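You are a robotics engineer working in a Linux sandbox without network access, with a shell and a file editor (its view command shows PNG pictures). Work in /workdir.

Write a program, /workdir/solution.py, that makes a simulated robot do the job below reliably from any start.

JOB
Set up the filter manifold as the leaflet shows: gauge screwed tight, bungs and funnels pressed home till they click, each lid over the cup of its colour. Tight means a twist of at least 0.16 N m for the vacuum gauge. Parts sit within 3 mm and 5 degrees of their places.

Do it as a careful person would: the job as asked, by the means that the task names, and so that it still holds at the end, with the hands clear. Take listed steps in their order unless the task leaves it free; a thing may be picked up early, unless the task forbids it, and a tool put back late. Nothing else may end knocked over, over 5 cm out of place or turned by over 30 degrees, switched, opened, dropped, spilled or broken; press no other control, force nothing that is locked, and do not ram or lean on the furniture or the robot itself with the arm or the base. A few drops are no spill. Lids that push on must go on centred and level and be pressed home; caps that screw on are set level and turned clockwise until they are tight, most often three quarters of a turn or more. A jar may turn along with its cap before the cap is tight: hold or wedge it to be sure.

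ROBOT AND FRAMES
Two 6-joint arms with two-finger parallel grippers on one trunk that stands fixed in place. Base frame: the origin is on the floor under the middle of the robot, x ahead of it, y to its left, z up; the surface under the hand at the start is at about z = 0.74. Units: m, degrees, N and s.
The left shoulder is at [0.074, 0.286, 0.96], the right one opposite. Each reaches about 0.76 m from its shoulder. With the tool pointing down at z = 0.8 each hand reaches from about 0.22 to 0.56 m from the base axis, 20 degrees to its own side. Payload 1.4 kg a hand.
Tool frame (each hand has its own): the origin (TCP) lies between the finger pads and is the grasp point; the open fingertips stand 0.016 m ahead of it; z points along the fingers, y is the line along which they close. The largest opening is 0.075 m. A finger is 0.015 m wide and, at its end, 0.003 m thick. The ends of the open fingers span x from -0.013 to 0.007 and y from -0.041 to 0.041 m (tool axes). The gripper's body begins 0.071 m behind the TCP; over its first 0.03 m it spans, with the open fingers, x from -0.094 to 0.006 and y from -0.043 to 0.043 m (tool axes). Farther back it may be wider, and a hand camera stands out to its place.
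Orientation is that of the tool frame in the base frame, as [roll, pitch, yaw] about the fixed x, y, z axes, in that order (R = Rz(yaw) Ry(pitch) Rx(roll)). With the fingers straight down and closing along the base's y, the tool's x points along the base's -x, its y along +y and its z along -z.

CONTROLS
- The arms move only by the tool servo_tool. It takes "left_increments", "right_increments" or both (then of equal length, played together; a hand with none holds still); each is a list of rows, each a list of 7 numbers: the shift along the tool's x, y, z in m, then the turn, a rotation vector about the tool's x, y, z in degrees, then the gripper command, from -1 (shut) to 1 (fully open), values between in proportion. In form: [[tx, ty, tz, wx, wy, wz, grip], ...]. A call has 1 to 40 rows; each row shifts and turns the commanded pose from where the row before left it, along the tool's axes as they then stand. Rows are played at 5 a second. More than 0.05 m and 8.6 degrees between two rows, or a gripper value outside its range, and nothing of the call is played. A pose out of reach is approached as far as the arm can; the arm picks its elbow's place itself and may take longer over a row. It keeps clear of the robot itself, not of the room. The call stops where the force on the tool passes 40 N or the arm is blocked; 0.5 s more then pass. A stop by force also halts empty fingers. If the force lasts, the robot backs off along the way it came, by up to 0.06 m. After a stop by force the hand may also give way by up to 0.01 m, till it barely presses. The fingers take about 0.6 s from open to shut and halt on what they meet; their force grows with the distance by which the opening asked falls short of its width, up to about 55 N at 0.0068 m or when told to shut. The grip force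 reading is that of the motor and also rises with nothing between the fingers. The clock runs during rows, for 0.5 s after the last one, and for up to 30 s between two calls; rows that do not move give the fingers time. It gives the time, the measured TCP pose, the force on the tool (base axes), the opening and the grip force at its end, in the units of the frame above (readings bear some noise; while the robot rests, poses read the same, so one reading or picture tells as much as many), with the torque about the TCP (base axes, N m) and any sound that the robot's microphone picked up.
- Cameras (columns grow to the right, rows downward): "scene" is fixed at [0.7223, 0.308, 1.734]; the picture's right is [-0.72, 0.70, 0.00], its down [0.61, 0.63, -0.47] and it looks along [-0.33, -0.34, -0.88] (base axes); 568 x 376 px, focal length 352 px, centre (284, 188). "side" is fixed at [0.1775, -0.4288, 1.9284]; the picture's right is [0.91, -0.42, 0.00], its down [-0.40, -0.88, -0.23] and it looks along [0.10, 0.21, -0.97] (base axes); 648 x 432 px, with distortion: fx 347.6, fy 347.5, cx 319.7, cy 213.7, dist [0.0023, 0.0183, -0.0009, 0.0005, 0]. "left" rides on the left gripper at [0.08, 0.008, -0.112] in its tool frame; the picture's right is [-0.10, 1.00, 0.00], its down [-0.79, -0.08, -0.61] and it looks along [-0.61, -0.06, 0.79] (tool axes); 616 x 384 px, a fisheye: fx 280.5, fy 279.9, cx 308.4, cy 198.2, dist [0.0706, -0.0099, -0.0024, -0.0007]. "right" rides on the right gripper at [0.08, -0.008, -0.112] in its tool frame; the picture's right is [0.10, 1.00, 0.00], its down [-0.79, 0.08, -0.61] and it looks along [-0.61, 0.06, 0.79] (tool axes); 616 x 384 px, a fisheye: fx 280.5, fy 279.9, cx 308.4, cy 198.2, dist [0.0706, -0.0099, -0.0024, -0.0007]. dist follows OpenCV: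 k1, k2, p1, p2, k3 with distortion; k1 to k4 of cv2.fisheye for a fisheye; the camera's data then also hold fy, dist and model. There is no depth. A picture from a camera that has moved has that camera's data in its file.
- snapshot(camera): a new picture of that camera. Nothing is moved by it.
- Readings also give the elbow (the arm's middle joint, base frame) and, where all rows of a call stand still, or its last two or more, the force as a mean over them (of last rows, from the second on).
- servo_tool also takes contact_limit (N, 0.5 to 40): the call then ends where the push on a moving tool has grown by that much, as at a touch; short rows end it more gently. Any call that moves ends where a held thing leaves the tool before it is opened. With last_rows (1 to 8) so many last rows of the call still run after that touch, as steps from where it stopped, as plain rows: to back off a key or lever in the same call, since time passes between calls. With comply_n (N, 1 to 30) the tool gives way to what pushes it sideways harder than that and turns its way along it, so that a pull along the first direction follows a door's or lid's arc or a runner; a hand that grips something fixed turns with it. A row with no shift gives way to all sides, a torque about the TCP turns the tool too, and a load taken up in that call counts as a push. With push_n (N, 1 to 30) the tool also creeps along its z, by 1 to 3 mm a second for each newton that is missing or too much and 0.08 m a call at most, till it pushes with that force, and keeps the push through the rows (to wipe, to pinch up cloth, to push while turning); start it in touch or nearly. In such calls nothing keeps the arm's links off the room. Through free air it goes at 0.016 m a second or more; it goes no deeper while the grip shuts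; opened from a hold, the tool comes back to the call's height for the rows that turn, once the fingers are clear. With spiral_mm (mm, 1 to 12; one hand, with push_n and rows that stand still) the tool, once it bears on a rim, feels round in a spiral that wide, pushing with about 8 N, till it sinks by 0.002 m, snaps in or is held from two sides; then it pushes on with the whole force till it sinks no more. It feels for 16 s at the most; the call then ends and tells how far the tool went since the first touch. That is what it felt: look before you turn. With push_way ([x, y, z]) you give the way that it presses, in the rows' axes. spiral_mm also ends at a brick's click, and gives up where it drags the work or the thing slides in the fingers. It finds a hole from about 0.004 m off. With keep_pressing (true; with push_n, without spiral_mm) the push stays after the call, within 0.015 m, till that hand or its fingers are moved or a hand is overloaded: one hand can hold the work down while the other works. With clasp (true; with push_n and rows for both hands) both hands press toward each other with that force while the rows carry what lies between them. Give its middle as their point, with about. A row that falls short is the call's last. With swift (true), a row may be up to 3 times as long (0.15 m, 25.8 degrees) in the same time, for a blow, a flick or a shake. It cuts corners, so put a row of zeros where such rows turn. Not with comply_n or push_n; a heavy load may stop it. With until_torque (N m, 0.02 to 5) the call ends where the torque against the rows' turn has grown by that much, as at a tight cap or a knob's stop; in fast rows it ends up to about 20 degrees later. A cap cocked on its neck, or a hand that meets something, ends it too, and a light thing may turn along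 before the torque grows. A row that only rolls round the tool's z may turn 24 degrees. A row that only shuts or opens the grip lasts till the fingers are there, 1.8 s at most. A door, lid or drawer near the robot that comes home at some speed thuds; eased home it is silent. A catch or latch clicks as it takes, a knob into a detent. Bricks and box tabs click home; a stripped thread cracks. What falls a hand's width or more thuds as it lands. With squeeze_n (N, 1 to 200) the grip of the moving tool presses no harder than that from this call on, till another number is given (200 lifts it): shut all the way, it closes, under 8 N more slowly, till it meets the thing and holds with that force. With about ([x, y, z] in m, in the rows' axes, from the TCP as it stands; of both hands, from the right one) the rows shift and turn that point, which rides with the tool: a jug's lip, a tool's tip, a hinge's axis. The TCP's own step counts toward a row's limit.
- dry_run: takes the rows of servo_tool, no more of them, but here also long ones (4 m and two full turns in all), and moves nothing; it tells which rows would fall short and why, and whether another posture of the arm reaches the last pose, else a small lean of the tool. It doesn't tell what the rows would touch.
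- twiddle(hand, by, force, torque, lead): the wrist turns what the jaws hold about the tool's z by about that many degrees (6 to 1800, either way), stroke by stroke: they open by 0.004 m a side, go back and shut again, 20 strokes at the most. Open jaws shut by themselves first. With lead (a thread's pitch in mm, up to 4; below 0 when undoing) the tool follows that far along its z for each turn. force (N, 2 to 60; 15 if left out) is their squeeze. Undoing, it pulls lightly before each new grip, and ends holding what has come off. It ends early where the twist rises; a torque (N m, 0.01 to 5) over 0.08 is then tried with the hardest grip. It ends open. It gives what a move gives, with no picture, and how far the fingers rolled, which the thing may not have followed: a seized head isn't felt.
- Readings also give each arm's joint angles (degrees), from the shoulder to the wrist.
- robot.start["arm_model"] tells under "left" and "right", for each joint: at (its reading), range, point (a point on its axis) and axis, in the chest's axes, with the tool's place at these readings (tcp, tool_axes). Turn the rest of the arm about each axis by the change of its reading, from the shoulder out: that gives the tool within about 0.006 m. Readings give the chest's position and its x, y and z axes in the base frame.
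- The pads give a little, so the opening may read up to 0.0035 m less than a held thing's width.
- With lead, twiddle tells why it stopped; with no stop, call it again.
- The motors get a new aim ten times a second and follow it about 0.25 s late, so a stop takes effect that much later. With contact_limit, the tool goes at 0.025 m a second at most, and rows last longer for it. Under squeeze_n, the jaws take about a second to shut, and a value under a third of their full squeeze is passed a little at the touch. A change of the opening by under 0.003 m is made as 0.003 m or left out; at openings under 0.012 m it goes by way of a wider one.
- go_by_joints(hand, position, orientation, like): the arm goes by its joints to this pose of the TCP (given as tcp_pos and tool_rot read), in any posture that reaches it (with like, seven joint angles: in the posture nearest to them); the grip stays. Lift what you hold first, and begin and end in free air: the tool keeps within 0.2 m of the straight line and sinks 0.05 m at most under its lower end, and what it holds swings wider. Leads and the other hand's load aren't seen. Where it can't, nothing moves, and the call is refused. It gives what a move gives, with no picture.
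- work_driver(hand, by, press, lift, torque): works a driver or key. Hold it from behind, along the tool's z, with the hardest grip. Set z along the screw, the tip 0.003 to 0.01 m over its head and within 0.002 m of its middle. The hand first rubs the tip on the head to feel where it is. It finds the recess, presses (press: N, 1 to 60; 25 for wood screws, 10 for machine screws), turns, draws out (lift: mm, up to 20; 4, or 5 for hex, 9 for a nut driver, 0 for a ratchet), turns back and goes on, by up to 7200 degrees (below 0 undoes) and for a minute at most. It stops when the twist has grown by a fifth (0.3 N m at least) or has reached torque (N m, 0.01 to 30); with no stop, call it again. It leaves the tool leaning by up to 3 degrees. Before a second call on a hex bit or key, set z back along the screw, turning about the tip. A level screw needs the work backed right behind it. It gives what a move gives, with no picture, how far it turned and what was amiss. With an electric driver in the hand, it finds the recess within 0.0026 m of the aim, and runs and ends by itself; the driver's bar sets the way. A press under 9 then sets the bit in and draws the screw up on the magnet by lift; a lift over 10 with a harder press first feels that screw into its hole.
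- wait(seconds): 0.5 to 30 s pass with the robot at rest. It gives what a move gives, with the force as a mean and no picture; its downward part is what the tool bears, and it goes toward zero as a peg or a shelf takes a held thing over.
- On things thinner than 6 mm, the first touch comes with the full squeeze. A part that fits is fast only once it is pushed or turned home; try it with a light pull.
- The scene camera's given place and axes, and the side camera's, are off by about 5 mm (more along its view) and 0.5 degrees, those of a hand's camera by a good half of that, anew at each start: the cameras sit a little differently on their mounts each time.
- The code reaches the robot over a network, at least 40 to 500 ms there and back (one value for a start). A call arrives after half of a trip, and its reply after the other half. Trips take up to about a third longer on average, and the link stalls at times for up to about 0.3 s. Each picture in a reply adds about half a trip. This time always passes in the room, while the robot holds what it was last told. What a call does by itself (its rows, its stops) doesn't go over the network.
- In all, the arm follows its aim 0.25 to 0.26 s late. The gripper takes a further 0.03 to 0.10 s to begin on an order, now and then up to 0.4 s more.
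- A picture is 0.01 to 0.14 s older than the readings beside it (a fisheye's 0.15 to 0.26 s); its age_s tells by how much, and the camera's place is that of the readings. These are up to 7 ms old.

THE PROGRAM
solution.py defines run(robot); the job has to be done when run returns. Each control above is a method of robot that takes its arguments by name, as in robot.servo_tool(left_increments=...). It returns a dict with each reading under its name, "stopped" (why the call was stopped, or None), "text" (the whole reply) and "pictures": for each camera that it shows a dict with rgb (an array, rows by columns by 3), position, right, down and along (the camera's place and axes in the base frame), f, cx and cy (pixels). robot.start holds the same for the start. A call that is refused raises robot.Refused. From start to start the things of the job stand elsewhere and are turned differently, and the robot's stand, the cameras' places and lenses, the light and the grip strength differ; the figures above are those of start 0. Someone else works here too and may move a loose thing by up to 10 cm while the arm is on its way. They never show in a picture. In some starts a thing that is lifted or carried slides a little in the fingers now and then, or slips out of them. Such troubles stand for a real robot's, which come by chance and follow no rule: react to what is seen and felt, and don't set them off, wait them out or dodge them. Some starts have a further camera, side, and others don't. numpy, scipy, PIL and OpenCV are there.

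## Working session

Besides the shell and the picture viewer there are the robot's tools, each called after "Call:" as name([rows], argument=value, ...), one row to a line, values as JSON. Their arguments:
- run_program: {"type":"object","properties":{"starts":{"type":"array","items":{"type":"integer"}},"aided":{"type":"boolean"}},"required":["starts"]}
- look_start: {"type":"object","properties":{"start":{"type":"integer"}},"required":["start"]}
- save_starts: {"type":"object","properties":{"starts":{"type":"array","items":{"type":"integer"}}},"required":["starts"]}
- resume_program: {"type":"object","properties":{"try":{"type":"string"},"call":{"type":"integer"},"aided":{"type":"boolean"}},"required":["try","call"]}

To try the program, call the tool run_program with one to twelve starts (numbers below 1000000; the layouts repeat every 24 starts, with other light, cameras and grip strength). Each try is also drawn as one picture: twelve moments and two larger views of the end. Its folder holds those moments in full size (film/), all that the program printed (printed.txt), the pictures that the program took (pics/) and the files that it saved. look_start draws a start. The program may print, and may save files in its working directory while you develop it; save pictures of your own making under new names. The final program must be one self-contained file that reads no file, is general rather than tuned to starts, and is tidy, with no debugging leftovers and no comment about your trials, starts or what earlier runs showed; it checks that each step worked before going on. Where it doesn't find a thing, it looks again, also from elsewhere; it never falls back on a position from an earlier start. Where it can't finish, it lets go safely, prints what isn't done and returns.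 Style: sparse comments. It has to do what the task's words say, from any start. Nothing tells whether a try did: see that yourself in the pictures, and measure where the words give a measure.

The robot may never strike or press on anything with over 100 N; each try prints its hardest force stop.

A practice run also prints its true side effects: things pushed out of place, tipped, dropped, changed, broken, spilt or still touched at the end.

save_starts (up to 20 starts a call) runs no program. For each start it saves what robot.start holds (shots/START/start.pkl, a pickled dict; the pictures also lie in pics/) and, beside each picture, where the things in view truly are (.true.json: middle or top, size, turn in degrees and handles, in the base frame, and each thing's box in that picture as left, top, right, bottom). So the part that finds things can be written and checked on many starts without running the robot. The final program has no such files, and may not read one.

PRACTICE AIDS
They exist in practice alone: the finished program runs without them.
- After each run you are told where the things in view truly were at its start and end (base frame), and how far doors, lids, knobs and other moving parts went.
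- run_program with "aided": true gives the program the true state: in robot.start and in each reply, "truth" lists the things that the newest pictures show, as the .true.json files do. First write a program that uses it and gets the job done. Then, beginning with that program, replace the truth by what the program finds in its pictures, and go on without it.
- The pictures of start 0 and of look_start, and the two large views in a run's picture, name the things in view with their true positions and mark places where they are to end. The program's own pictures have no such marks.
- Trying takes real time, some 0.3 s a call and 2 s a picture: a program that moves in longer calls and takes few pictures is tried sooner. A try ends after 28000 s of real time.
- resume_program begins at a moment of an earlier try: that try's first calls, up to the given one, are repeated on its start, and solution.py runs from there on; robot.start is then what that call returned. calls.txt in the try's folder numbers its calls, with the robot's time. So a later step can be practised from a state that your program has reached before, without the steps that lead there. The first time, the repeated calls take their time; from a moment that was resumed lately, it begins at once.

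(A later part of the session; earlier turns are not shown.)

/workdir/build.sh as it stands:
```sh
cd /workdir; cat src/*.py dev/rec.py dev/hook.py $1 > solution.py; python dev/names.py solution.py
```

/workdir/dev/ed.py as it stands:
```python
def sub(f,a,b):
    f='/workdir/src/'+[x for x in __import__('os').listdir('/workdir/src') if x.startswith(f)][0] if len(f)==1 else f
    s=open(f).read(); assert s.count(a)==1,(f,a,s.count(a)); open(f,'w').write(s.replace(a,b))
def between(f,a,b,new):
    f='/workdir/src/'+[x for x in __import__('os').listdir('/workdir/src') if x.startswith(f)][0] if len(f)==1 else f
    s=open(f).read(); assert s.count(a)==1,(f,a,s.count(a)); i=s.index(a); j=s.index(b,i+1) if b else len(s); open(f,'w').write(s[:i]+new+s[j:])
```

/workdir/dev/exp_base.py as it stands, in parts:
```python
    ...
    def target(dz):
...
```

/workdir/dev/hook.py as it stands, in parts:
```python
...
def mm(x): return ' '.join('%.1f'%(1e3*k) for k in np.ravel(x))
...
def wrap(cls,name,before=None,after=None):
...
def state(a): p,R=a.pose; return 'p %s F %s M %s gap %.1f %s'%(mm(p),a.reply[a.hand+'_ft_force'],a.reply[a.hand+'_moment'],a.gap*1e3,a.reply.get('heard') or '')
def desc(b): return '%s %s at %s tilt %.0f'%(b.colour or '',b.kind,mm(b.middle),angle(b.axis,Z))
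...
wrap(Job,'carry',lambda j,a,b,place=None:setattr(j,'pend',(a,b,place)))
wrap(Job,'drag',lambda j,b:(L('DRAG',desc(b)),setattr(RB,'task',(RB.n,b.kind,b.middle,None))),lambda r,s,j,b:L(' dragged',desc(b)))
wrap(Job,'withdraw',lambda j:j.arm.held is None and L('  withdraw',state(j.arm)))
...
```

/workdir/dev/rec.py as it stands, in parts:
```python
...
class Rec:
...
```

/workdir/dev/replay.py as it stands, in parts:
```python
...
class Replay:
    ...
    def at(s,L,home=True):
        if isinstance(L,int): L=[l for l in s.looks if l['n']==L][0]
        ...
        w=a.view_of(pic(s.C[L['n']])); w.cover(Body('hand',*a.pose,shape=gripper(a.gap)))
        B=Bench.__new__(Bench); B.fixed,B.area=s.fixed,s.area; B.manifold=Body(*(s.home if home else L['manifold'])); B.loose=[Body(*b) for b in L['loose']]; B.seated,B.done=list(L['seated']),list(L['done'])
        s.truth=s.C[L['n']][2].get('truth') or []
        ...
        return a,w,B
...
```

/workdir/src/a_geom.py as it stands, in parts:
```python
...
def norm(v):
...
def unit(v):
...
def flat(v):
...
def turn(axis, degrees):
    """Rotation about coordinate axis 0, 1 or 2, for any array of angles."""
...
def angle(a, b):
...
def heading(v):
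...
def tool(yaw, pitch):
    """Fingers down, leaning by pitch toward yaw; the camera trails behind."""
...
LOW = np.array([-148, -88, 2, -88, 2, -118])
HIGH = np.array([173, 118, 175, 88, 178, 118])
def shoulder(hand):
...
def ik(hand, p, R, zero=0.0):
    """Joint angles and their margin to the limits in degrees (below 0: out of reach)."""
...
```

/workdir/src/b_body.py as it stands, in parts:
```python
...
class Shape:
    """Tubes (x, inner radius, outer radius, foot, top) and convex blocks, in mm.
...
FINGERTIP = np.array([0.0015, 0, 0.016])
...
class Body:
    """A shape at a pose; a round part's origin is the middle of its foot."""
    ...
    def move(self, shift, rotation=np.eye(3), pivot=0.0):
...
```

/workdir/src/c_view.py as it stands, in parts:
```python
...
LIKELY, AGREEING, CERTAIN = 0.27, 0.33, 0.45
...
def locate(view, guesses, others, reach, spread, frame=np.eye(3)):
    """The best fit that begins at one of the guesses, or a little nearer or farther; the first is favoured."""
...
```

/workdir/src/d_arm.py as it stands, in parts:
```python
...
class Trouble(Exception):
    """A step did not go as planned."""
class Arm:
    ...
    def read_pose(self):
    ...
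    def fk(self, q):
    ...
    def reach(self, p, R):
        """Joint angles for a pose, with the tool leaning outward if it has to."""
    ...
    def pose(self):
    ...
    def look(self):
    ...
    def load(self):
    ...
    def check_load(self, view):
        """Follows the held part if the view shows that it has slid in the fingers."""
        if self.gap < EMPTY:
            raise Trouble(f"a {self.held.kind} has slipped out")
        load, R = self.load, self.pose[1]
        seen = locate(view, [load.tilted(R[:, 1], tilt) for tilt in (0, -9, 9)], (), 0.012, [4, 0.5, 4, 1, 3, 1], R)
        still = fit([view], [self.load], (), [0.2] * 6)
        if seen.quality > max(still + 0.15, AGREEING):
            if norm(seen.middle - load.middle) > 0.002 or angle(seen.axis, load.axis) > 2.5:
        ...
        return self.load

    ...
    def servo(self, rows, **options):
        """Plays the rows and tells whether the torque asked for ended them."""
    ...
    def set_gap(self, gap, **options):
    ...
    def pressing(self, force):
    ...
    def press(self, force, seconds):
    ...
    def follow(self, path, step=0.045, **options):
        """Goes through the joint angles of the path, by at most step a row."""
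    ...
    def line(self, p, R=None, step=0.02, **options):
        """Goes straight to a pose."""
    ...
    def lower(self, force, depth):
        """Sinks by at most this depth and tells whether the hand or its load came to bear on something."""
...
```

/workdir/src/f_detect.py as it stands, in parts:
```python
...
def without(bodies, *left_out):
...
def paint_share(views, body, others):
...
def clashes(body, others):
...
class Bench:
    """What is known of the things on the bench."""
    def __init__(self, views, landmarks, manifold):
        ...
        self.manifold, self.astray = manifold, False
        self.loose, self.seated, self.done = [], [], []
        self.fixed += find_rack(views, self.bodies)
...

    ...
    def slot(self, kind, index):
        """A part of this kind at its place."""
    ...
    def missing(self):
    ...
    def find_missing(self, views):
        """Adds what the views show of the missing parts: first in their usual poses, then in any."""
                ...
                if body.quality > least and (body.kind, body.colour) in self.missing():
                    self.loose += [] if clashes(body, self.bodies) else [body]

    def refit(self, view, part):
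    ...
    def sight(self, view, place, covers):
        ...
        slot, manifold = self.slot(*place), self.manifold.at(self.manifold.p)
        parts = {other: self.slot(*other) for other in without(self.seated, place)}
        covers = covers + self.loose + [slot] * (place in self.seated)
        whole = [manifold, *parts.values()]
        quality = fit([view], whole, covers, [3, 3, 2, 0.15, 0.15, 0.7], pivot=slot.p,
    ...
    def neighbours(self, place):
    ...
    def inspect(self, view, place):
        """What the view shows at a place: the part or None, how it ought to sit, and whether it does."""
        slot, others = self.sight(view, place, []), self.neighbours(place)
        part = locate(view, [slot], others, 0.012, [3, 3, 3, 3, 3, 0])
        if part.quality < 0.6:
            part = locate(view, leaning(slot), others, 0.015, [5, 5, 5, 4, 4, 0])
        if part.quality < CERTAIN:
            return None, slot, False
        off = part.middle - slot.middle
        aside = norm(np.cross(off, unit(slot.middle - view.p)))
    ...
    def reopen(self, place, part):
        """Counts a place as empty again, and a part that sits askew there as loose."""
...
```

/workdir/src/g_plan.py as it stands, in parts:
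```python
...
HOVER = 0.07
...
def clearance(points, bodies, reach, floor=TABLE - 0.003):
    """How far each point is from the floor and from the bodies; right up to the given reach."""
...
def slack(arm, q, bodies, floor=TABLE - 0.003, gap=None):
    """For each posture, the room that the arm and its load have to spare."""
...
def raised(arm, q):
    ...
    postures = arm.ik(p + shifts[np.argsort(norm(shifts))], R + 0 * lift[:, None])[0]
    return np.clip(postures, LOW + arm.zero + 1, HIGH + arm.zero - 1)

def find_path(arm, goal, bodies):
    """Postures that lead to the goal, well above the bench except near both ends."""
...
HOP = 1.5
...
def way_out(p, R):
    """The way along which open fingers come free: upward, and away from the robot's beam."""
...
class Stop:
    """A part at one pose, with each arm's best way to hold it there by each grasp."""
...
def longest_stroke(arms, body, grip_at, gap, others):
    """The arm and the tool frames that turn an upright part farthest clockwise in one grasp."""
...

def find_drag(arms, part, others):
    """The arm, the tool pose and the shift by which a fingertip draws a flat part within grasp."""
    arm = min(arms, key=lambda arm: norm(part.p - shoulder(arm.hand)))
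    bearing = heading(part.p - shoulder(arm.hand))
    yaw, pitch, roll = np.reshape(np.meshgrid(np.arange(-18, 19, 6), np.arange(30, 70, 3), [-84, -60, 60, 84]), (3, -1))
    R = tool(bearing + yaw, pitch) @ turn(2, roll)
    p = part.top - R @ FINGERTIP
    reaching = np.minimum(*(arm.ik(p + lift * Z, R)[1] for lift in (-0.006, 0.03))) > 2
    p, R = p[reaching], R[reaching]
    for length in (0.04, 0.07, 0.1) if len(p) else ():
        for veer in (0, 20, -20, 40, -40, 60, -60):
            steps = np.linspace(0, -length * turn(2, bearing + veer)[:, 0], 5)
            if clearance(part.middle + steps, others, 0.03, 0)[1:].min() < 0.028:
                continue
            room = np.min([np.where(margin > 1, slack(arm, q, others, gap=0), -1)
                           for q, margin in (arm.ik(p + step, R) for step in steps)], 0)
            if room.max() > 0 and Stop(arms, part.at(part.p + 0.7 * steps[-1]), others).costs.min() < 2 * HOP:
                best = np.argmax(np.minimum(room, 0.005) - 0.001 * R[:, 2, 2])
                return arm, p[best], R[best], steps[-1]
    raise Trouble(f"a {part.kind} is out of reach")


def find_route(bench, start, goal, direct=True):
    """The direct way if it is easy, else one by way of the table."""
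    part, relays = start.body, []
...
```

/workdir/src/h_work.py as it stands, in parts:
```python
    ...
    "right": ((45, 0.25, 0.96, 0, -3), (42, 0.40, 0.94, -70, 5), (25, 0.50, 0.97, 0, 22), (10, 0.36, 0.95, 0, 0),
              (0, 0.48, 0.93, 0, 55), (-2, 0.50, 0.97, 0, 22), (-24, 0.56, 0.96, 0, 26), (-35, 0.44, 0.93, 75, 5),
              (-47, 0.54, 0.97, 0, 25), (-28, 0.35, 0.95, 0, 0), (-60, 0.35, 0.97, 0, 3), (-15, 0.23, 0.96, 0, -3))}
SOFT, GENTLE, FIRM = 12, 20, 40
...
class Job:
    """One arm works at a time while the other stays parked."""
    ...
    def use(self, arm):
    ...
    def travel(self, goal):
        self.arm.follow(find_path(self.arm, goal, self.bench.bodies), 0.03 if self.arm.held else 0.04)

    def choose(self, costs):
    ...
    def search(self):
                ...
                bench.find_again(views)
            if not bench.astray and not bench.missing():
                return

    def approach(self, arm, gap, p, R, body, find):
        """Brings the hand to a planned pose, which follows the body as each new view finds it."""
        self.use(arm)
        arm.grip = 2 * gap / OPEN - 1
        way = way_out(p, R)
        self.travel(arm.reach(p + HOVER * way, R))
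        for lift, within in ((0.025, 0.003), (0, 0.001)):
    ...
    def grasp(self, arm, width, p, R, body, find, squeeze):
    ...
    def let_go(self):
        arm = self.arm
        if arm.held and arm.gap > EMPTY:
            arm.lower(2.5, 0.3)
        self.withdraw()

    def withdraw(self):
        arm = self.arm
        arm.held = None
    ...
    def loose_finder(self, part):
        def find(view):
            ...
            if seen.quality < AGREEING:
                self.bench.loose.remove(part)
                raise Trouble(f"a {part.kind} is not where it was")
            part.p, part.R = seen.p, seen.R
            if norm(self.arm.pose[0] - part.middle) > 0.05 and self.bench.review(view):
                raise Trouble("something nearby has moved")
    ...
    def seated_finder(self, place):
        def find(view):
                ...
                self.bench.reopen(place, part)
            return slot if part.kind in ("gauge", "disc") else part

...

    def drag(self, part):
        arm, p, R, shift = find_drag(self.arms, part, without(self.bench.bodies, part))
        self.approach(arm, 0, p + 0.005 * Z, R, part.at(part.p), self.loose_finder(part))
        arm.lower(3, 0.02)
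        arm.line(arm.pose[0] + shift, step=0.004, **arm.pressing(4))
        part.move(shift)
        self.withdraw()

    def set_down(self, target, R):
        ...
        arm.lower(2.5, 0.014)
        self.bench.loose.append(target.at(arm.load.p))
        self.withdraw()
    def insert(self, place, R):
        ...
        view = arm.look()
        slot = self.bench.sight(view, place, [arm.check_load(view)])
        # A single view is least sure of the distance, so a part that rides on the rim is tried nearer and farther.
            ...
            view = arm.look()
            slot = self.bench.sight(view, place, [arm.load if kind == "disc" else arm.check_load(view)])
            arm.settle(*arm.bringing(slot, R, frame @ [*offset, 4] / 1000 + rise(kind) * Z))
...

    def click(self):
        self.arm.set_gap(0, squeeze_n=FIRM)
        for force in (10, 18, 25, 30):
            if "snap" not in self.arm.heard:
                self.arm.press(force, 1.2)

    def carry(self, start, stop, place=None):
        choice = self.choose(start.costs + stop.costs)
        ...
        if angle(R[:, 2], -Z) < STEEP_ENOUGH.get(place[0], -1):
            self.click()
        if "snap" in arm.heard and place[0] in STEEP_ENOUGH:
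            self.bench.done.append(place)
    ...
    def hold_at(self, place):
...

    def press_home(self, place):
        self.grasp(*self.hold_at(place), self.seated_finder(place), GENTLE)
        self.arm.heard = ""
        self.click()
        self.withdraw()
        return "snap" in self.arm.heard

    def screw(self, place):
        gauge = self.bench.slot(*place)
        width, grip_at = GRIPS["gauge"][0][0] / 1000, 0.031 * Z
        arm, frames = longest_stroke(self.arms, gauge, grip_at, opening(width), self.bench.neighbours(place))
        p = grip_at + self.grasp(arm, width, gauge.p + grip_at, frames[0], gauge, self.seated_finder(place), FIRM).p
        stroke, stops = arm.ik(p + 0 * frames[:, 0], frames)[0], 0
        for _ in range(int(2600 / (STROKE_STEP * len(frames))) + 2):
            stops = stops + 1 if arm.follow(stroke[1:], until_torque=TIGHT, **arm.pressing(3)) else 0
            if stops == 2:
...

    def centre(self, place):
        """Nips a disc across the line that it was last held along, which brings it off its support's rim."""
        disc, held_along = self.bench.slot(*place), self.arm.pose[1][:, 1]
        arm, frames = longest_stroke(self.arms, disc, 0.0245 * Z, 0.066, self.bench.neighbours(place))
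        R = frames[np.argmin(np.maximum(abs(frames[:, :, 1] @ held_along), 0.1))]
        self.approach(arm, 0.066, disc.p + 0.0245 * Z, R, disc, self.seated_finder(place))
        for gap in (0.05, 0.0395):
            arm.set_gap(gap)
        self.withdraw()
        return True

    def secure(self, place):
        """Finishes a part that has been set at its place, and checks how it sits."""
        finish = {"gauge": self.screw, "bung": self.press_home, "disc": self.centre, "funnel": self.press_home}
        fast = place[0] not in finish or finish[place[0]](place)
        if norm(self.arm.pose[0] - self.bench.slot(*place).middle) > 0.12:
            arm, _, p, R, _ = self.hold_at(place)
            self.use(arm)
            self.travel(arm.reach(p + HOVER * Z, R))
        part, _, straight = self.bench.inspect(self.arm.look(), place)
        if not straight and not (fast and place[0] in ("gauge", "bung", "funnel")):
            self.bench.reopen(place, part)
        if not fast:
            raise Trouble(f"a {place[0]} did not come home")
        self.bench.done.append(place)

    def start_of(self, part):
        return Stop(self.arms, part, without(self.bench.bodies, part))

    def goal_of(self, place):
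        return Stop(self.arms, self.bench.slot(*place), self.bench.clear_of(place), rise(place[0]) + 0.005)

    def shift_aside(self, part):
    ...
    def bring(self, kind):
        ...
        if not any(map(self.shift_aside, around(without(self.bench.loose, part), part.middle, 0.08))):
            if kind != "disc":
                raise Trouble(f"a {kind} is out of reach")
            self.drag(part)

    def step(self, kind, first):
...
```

View /workdir/view/a.png

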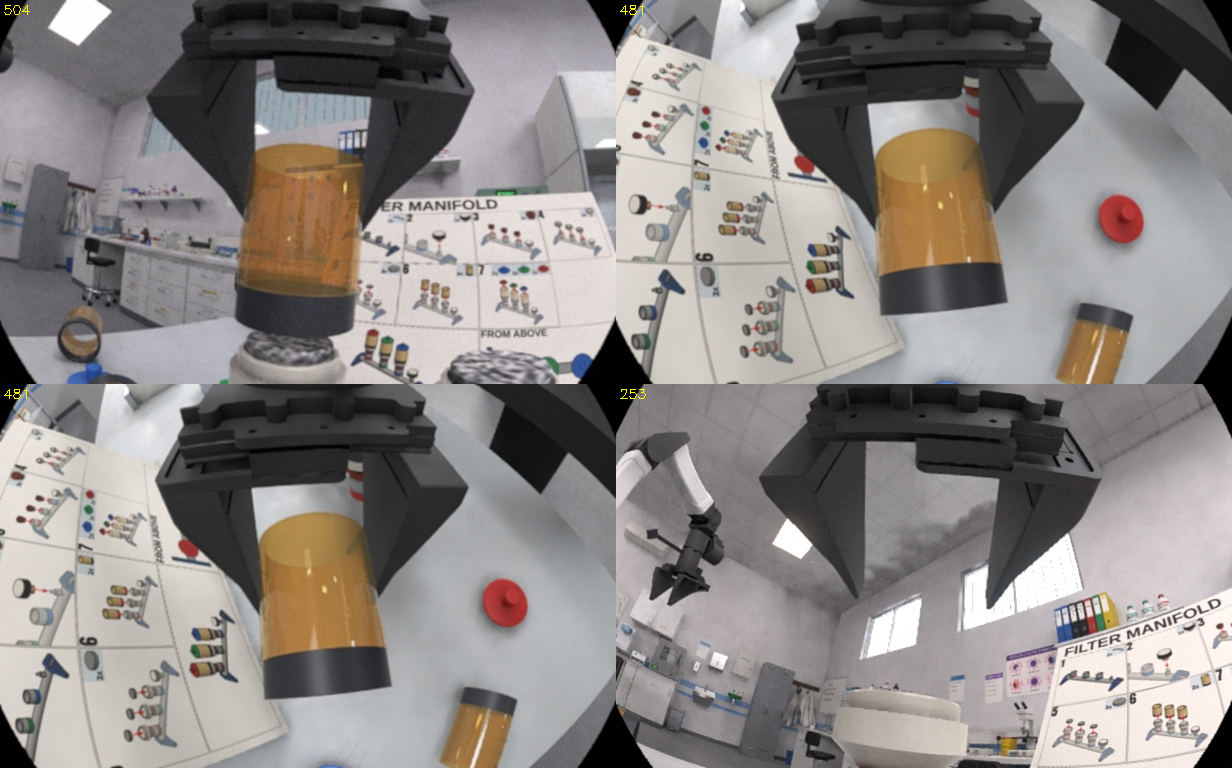

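```bash
cd /workdir && cat > dev/x1.py <<'E'
from ed import *
sub('g','''    return np.clip(postures, LOW + arm.zero + 1, HIGH + arm.zero - 1)''','''    return np.clip(postures, LOW + arm.zero + [2, 2, 28, 2, 2, 2], HIGH + arm.zero - 2)''')
between('g','def find_drag','def find_route','''def find_drag(arms, part, others):
    """The arm, the tool pose and the shift by which a fingertip draws a flat part toward a spot within grasp."""
    arm = min(arms, key=lambda arm: norm(part.p - shoulder(arm.hand)))
    bearing = heading(part.p - shoulder(arm.hand))
    yaw, pitch, roll = np.reshape(np.meshgrid(range(-18, 19, 6), range(30, 76, 3), [60, 84, 102]), (3, -1))
    R = np.concatenate([tool(bearing + yaw, pitch) @ turn(2, side * roll) for side in (-1, 1)])
    p = part.top - R @ FINGERTIP
    reaching = np.minimum(*(arm.ik(p + lift * Z, R)[1] for lift in (-0.006, 0.03))) > 2
    p, R = p[reaching], R[reaching]
    for length in (0.05, 0.08, 0.11, 0.14) if len(p) else ():
        for veer in (0, 20, -20, 40, -40, 60, -60):
            steps = np.linspace(0, -length * turn(2, bearing + veer)[:, 0], 8)
            if (clearance(part.middle + steps[2:], others, 0.03, 0).min() > 0.028
                    and Stop(arms, part.at(part.p + steps[-2]), others).costs.min() < HOP):
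                room = np.minimum.accumulate([np.where(margin > 1, slack(arm, q, others, gap=0), -1)
                                              for q, margin in (arm.ik(p + step, R) for step in steps)])
                last = np.sum(room.max(1) > 0) - 1
                if last > 1:
                    best = np.argmax(np.minimum(room[last], 0.005) - 0.001 * R[:, 2, 2])
                    return arm, p[best], R[best], steps[last]
    raise Trouble(f"a {part.kind} is out of reach")


''')
sub('h','''        self.arm.follow(find_path(self.arm, goal, self.bench.bodies), 0.03 if self.arm.held else 0.04)
''','''        arm = self.arm
        for _ in range(3):
            arm.follow(find_path(arm, goal, self.bench.bodies), 0.03 if arm.held else 0.04)
            if norm(arm.pose[0] - arm.fk(goal)[0]) < 0.03:
                return
        raise Trouble("the arm fell short")
''')
sub('h','''        way = way_out(p, R)
        self.travel(arm.reach(p + HOVER * way, R))''','''        way = way_out(p, R) if gap else Z
        self.travel(arm.reach(p + HOVER * way, R))''')
sub('h','''        part.move(shift)
        self.withdraw()
''','''        part.move(shift)
        arm.line(arm.pose[0] + HOVER * Z, step=0.01)
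''')
sub('h','''            part.p, part.R = seen.p, seen.R
''','''            part.move(flat(seen.middle - part.middle), seen.R @ part.R.T, part.middle)
''')
sub('h','''target.at(arm.load.p))''','''target.at(target.p + flat(arm.load.p - target.p)))''')
sub('h','''[arm.load if kind == "disc" else arm.check_load(view)]''','''[arm.check_load(view)]''')
sub('d','''        load, R = self.load, self.pose[1]
''','''        load, R = self.load, self.pose[1]
        if load.kind == "disc":
            return load
''')
sub('d','''"""Follows the held part if the view shows that it has slid in the fingers."""''','''"""Follows the held part if the view shows that it has slid; a disc's outline is too vague for that."""''')
sub('h','''        if norm(self.arm.pose[0] - self.bench.slot(*place).middle) > 0.12:
''','''        p, R = self.arm.pose
        if norm(p - self.bench.slot(*place).middle) > 0.12 or angle(R[:, 2], -Z) > 45:
''')
sub('f','''        parts = {other: self.slot(*other) for other in without(self.seated, place)}
        covers = covers + self.loose + [slot] * (place in self.seated)
''','''        parts = {other: self.slot(*other) for other in without(self.seated, place) if other[0] != "disc"}
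        covers = covers + self.loose + [self.slot(*other) for other in without(self.seated, *parts)]
''')
sub('f','''        part = locate(view, [slot], others, 0.012, [3, 3, 3, 3, 3, 0])
        if part.quality < 0.6:
''','''        part = locate(view, [slot], others, 0.012, [3, 3, 3, 3, 3, 0])
        if part.quality < 0.6:
''')
E
cd dev && python x1.py && cat > p5.py <<'E'
from replay import *
for run in sorted(map(os.path.basename,glob.glob('../runs/02[12]*'))):
    r=Replay(run); A=[];N=[]
    for L in r.looks:
        t=L['task']
        if t and t[1] in('disc','support') and t[2] is None and L['by'] in('secure','approach'):
            a,w,B=r.at(L,home=False); pl=('disc',t[3][1])
            if pl not in B.seated: B.seated.append(pl)
            try: part,slot,ok=B.inspect(w,pl)
            except Trouble: continue
            ps=paint_share([w],slot,B.neighbours(pl))
            off=(part or slot).middle-slot.middle
            (A if t[1]=='disc' else N).append('%.2f/%.2f/%.1f'%(ps,part.quality if part else 0,1e3*norm(np.cross(off,unit(slot.middle-w.p)))))
    print(run,' '.join(A),'|',' '.join(N))
E
python p5.py
```

```text
021_start13  | 
021_start16 0.77/0.49/10.7 1.00/0.74/1.0 0.98/0.80/0.6 | 0.00/0.00/0.0 0.00/0.68/1.2 0.00/0.70/2.1
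021_start3 1.00/0.65/2.6 0.96/0.79/1.2 0.98/0.73/2.1 | 0.00/0.69/2.4 0.02/0.60/0.9 0.00/0.71/1.4
021_start8 0.94/0.73/1.0 1.00/0.67/1.6 0.94/0.80/1.0 | 0.00/0.85/7.5 0.00/0.60/0.5 0.00/0.65/7.2
022_start0 1.00/0.60/2.8 0.98/0.66/1.0 0.98/0.63/1.4 0.98/0.69/0.4 0.96/0.78/0.7 0.98/0.73/1.2 1.00/0.68/1.4 0.98/0.72/1.1 1.00/0.65/1.5 | 0.00/0.74/3.3 0.00/0.70/3.1 0.00/0.74/2.1
022_start1 1.00/0.86/1.2 0.98/0.80/1.4 1.00/0.78/1.0 1.00/0.69/0.8 0.96/0.69/1.3 1.00/0.83/1.1 | 0.04/0.56/6.1 0.00/0.68/4.1 0.00/0.71/2.6
022_start12 0.96/0.66/1.4 0.94/0.60/4.1 1.00/0.77/2.5 1.00/0.85/1.1 0.94/0.94/1.3 0.98/0.88/1.1 | 0.00/0.58/15.9 0.02/0.62/3.0 0.02/0.57/7.8
022_start13 1.00/0.79/0.9 0.98/0.81/0.8 0.98/0.80/0.9 1.00/0.74/1.4 0.98/0.84/1.2 1.00/0.64/1.5 1.00/0.67/1.5 0.96/0.61/1.2 1.00/0.69/0.8 | 0.02/0.64/4.6 0.00/0.61/7.0 0.02/0.69/2.1
022_start16 1.00/0.68/1.1 0.96/0.67/1.4 1.00/0.70/0.4 1.00/0.76/1.3 0.98/0.65/0.7 1.00/0.61/1.3 1.00/0.56/1.5 0.96/0.71/1.0 1.00/0.67/1.4 0.98/0.64/1.5 0.96/0.72/0.2 1.00/0.63/1.3 | 0.00/0.71/8.8 0.00/0.63/3.1 0.00/0.60/1.9
022_start17 0.98/0.72/3.4 0.94/0.62/3.7 0.98/0.82/1.8 1.00/0.82/1.4 0.94/0.86/0.8 1.00/0.79/0.6 0.98/0.81/1.3 0.98/0.74/1.9 0.98/0.80/1.2 | 0.00/0.58/6.0 0.00/0.63/2.1 0.00/0.68/3.1
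022_start22 1.00/0.62/2.2 1.00/0.75/2.7 1.00/0.65/1.7 1.00/0.82/1.5 0.98/0.80/1.5 1.00/0.72/1.3 | 0.00/0.45/3.6 0.00/0.64/3.0 0.02/0.63/2.0 0.00/0.65/4.8
022_start8  | 0.00/0.62/9.4 0.00/0.57/7.1
```

```bash
cd /workdir && cat > dev/x2.py <<'E'
from ed import *
between('h','    def centre','    def start_of','''    def centre(self, place):
        """Nips a disc across the line that it was last held along, which brings it off its support's rim."""
        disc = self.bench.slot(*place)
        arm, frames = longest_stroke(self.arms, disc, 0.0245 * Z, 0.066, self.bench.neighbours(place))
        for _ in range(3):
            R = frames[np.argmin(np.maximum(abs(frames[:, :, 1] @ self.arm.pose[1][:, 1]), 0.1))]
            self.approach(arm, 0.066, disc.p + 0.0245 * Z, R, disc, self.seated_finder(place))
            for gap in (0.05, 0.0395):
                arm.set_gap(gap)
            self.withdraw()
            present, _, straight = self.bench.inspect(arm.look(), place)
            if straight:
                break
        return bool(present)

    def secure(self, place):
        """Finishes a part that has been set at its place, and checks how it sits."""
        finish = {"gauge": self.screw, "bung": self.press_home, "disc": self.centre, "funnel": self.press_home}
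        if not (place[0] in finish and finish[place[0]](place)):
            p, R = self.arm.pose
            if norm(p - self.bench.slot(*place).middle) > 0.12 or angle(R[:, 2], -Z) > 45:
                arm, _, p, R, _ = self.hold_at(place)
                self.use(arm)
                self.travel(arm.reach(p + HOVER * Z, R))
            part, _, straight = self.bench.inspect(self.arm.look(), place)
            if not straight:
                self.bench.reopen(place, part)
            if place[0] in finish:
                raise Trouble(f"a {place[0]} did not come home")
        self.bench.done.append(place)

''')
sub('f','''        part = locate(view, [slot], others, 0.012, [3, 3, 3, 3, 3, 0])
''','''        if slot.kind == "disc":
            share = paint_share([view], slot, others)
            return slot if share > 0.3 else None, slot, share > 0.88
        part = locate(view, [slot], others, 0.012, [3, 3, 3, 3, 3, 0])
''')
sub('h','''return slot if part.kind in ("gauge", "disc") else part''','''return slot if part.kind == "gauge" else part''')
sub('f','''        self.loose, self.seated, self.done = [], [], []''','''        self.loose, self.doubted, self.seated, self.done = [], [], [], []''')
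sub('f','''                    self.loose += [] if clashes(body, self.bodies) else [body]
''','''                    taken = self.bodies + [other for other in self.doubted if other.kind == body.kind]
                    self.loose += [] if clashes(body, taken) else [body]

    def forget(self, part):
        """Counts a part as missing; if it was never certain, the next search passes over its spot."""
        self.loose.remove(part)
        self.doubted += [part] if 0 < part.quality < CERTAIN else []
''')
sub('h','''                self.bench.loose.remove(part)
                raise Trouble(f"a {part.kind} is not where it was")''','''                self.bench.forget(part)
                raise Trouble(f"a {part.kind} is not where it was")''')
sub('h','''            if not bench.astray and not bench.missing():
                return
''','''            if not bench.astray and not bench.missing():
                return
        bench.doubted.clear()
        bench.find_missing(views)
''')
sub('h','''            if kind != "disc":
                raise Trouble(f"a {kind} is out of reach")
            self.drag(part)
''','''            plan = kind == "disc" and find_drag(self.arms, part, without(self.bench.bodies, part))
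            if not plan:
                self.bench.forget(part)
                raise Trouble(f"a {kind} is out of reach")
            self.drag(part, *plan)
''')
sub('h','''    def drag(self, part):
        arm, p, R, shift = find_drag(self.arms, part, without(self.bench.bodies, part))
''','''    def drag(self, part, arm, p, R, shift):
''')
sub('g','''    raise Trouble(f"a {part.kind} is out of reach")
''','''    return None
''')
sub('/workdir/dev/hook.py',"""wrap(Job,'drag',lambda j,b:(L('DRAG',desc(b)),setattr(RB,'task',(RB.n,b.kind,b.middle,None))),lambda r,s,j,b:L(' dragged',desc(b)))""","""wrap(Job,'drag',lambda j,b,*a:(L('DRAG',desc(b),mm(a[-1])),setattr(RB,'task',(RB.n,b.kind,b.middle,None))))""")
sub('/workdir/dev/replay.py',"B.seated,B.done=list(L['seated']),list(L['done'])","B.seated,B.done=list(L['seated']),list(L['done']); B.doubted=[]; B.astray=False")
E
cd dev && python x2.py && cat > resume.py <<'E'

def resumed(robot,name,n):
    global RB,JOB
    RB=Rec(robot); d='/workdir/runs/%s/'%name; j=JOB=Job(RB)
    for a,k in zip(j.arms,pickle.load(open(d+'cal.pkl','rb'))): a.errors,a.mount,a.white=k
    f=open(d+'looks.pkl','rb')
    while True:
        try: l=pickle.load(f)
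        except EOFError: break
        if l['n']<=n: K=l
    B=j.bench=Bench.__new__(Bench); F,B.area=pickle.load(open(d+'fixed.pkl','rb')); B.fixed=[]
    for kind,p,R,sh in F: S=Shape.__new__(Shape); S.__dict__=sh; B.fixed.append(Body(kind,p,R,shape=S))
    B.manifold=Body(*K['manifold']); B.loose=[Body(*b) for b in K['loose']]; B.seated,B.done=list(K['seated']),list(K['done']); B.doubted=[]; B.astray=False
    j.arm=[a for a in j.arms if a.hand==K['hand']][0]; j.arm.held=K['held'] and Body(*K['held'])
    for x in ('cal.pkl','fixed.pkl'): open(x,'wb').write(open(d+x,'rb').read())
    return j
E
cat resume.py > r1.py; cat >> r1.py <<'E'
def run(robot):
    j=resumed(robot,'022_start8',220); a=j.arm
    a.set_gap(0,squeeze_n=FIRM); a.press(10,1.2); a.press(18,1.2)
    for f,rad in ((18,.0025),(24,.0025),(24,.004)):
        way=np.vstack([np.zeros(3),rad*turn(2,np.arange(0,361,30))[...,0],np.zeros(3)])
        if 'snap' not in a.heard:
            a.servo(np.c_[np.diff(way,axis=0)@a.read_pose()[1],np.zeros((len(way)-1,3))],**a.pressing(f)); print(f,rad,state(a))
    j.withdraw()
E
cd .. && sh build.sh dev/r1.py
```

```text
undefined: []
attrs? ['suppress']
unused: []
long: []
```

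Call:
resume_program(try="022_start8", call=220, aided=true)

```text
start 8: the program ran to its end; ended at 404 s after 10 calls; force stops 0; side effects: none; picture: runs/023_start8/film.png
truly, at the start (base frame, m): vacuum manifold middle [0.426, -0.149, 0.78], turned -87.0 degrees; filter support middle [0.55, -0.053, 0.768], turned -83.0 degrees; porous disc middle [0.379, -0.388, 0.745], turned 33.0 degrees; red funnel lid middle [0.26, 0.246, 0.754], turned 102.0 degrees; filter support middle [0.633, -0.568, 0.768], turned 173.0 degrees; porous disc middle [0.322, -0.563, 0.745], turned 146.0 degrees; green funnel lid middle [0.696, 0.183, 0.754], turned -78.0 degrees; filter support middle [0.54, -0.386, 0.768], turned 73.0 degrees; porous disc middle [0.309, -0.429, 0.745], turned -64.0 degrees; blue funnel lid middle [0.442, 0.267, 0.754], turned 170.0 degrees; rubber bung middle [0.255, -0.092, 0.754], turned 45.0 degrees; filter funnel middle [0.258, -0.2, 0.768], turned -117.0 degrees; rubber bung middle [0.355, 0.197, 0.754], turned -107.0 degrees; filter funnel middle [0.541, 0.13, 0.768], turned 91.0 degrees; rubber bung middle [0.376, 0.353, 0.754], turned -161.0 degrees; filter funnel middle [0.538, 0.321, 0.768], turned 169.0 degrees
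truly, at the end (base frame, m): vacuum manifold middle [0.426, -0.149, 0.78], turned -87.0 degrees; filter support middle [0.55, -0.053, 0.768], turned -83.0 degrees; porous disc middle [0.379, -0.388, 0.745], turned 33.0 degrees; red funnel lid middle [0.26, 0.246, 0.754], turned 102.0 degrees; filter support middle [0.633, -0.568, 0.768], turned 173.0 degrees; porous disc middle [0.322, -0.563, 0.745], turned 146.0 degrees; green funnel lid middle [0.696, 0.183, 0.754], turned -78.0 degrees; filter support middle [0.54, -0.386, 0.768], turned 73.0 degrees; porous disc middle [0.309, -0.429, 0.745], turned -64.0 degrees; blue funnel lid middle [0.442, 0.267, 0.754], turned 170.0 degrees; rubber bung middle [0.429, -0.199, 0.818], turned -3.0 degrees; filter funnel middle [0.258, -0.2, 0.768], turned -117.0 degrees; rubber bung middle [0.42, -0.019, 0.818], turned -92.0 degrees; filter funnel middle [0.541, 0.13, 0.768], turned 91.0 degrees; rubber bung middle [0.425, -0.109, 0.819], turned 24.0 degrees; filter funnel middle [0.538, 0.321, 0.768], turned 169.0 degrees
18 0.0025 p 434.2 -109.2 837.3 F [-2.0, 2.7, 20.7] M [-0.11, 0.13, 0.03] gap 36.4 
24 0.0025 p 434.0 -109.3 836.0 F [-3.0, 5.1, 25.4] M [-0.12, 0.18, -0.04] gap 36.4 
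24 0.004 p 434.1 -109.5 836.1 F [-3.3, 3.7, 24.9] M [-0.15, 0.19, -0.05] gap 36.4
```

```bash
cd /workdir/dev && cat resume.py > r1.py; cat >> r1.py <<'E'
def run(robot):
    j=resumed(robot,'022_start8',220); a=j.arm
    j.withdraw(); place=('bung',1); b=j.bench.slot(*place); R=a.pose[1]
    j.approach(a,.022,b.top-R@FINGERTIP+.005*Z,R,b,j.seated_finder(place))
    a.lower(5,.02)
    for f in (14,18,21,24,27,30):
        if 'snap' not in a.heard: a.press(f,1.2); print(f,state(a))
    j.withdraw()
E
cd .. && sh build.sh dev/r1.py >/dev/null
```

```text
(no output)
```

Call:
resume_program(try="022_start8", call=220)

```text
start 8: the program ran to its end; ended at 407 s after 18 calls; force stops 0; side effects: none; picture: runs/024_start8/film.png
truly, at the start (base frame, m): vacuum manifold middle [0.426, -0.149, 0.78], turned -87.0 degrees; filter support middle [0.55, -0.053, 0.768], turned -83.0 degrees; porous disc middle [0.379, -0.388, 0.745], turned 33.0 degrees; red funnel lid middle [0.26, 0.246, 0.754], turned 102.0 degrees; filter support middle [0.633, -0.568, 0.768], turned 173.0 degrees; porous disc middle [0.322, -0.563, 0.745], turned 146.0 degrees; green funnel lid middle [0.696, 0.183, 0.754], turned -78.0 degrees; filter support middle [0.54, -0.386, 0.768], turned 73.0 degrees; porous disc middle [0.309, -0.429, 0.745], turned -64.0 degrees; blue funnel lid middle [0.442, 0.267, 0.754], turned 170.0 degrees; rubber bung middle [0.255, -0.092, 0.754], turned 45.0 degrees; filter funnel middle [0.258, -0.2, 0.768], turned -117.0 degrees; rubber bung middle [0.355, 0.197, 0.754], turned -107.0 degrees; filter funnel middle [0.541, 0.13, 0.768], turned 91.0 degrees; rubber bung middle [0.376, 0.353, 0.754], turned -161.0 degrees; filter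 funnel middle [0.538, 0.321, 0.768], turned 169.0 degrees
truly, at the end (base frame, m): vacuum manifold middle [0.426, -0.149, 0.78], turned -87.0 degrees; filter support middle [0.55, -0.053, 0.768], turned -83.0 degrees; porous disc middle [0.379, -0.388, 0.745], turned 33.0 degrees; red funnel lid middle [0.26, 0.246, 0.754], turned 102.0 degrees; filter support middle [0.633, -0.568, 0.768], turned 173.0 degrees; porous disc middle [0.322, -0.563, 0.745], turned 146.0 degrees; green funnel lid middle [0.696, 0.183, 0.754], turned -78.0 degrees; filter support middle [0.54, -0.386, 0.768], turned 73.0 degrees; porous disc middle [0.309, -0.429, 0.745], turned -64.0 degrees; blue funnel lid middle [0.442, 0.267, 0.754], turned 170.0 degrees; rubber bung middle [0.429, -0.199, 0.818], turned -3.0 degrees; filter funnel middle [0.258, -0.2, 0.768], turned -117.0 degrees; rubber bung middle [0.42, -0.019, 0.818], turned -92.0 degrees; filter funnel middle [0.541, 0.13, 0.768], turned 91.0 degrees; rubber bung middle [0.425, -0.109, 0.818], turned 21.0 degrees; filter funnel middle [0.538, 0.321, 0.768], turned 169.0 degrees
14 p 435.0 -106.4 851.4 F [0.8, 0.2, 15.5] M [0.04, -0.05, -0.02] gap 20.9 
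18 p 434.8 -106.5 850.1 F [-4.9, 5.9, 16.9] M [0.01, -0.02, 0.0] gap 20.9 
21 p 434.1 -106.2 848.4 F [-4.0, 4.7, 23.3] M [-0.01, -0.08, -0.02] gap 20.9 snap
```

```bash
cd /workdir && cat > dev/x3.py <<'E'
from ed import *
between('h','    def click','    def carry','''    def click(self, forces):
        for force in forces:
            if "snap" not in self.arm.heard:
                self.arm.press(force, 1.2)

''')
sub('h','''            self.click()
        if "snap" in arm.heard and''','''            arm.set_gap(0, squeeze_n=FIRM)
            self.click((10, 18, 23))
        if "snap" in arm.heard and''')
between('h','    def press_home','    def screw','''    def press_home(self, place):
        """Presses a bung with the fingertips, a funnel in a firm grasp."""
        arm, width, p, R, part = self.hold_at(place)
        arm.heard = ""
        if part.kind == "bung":
            self.approach(arm, 0.022, part.top + 0.005 * Z - R @ FINGERTIP, R, part, self.seated_finder(place))
            arm.lower(5, 0.02)
        else:
            self.grasp(arm, width, p, R, part, self.seated_finder(place), GENTLE)
            arm.set_gap(0, squeeze_n=FIRM + 5 * self.setbacks)
        self.click((12, 19, 25, 30))
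        self.withdraw()
        return "snap" in arm.heard

''')
sub('h','(-24, 0.56, 0.96, 0, 26)','(-24, 0.55, 0.96, 0, 26)')
E
cd dev && python x3.py && cd .. && sh build.sh
```

```text
undefined: []
attrs? ['suppress']
unused: []
long: []
```

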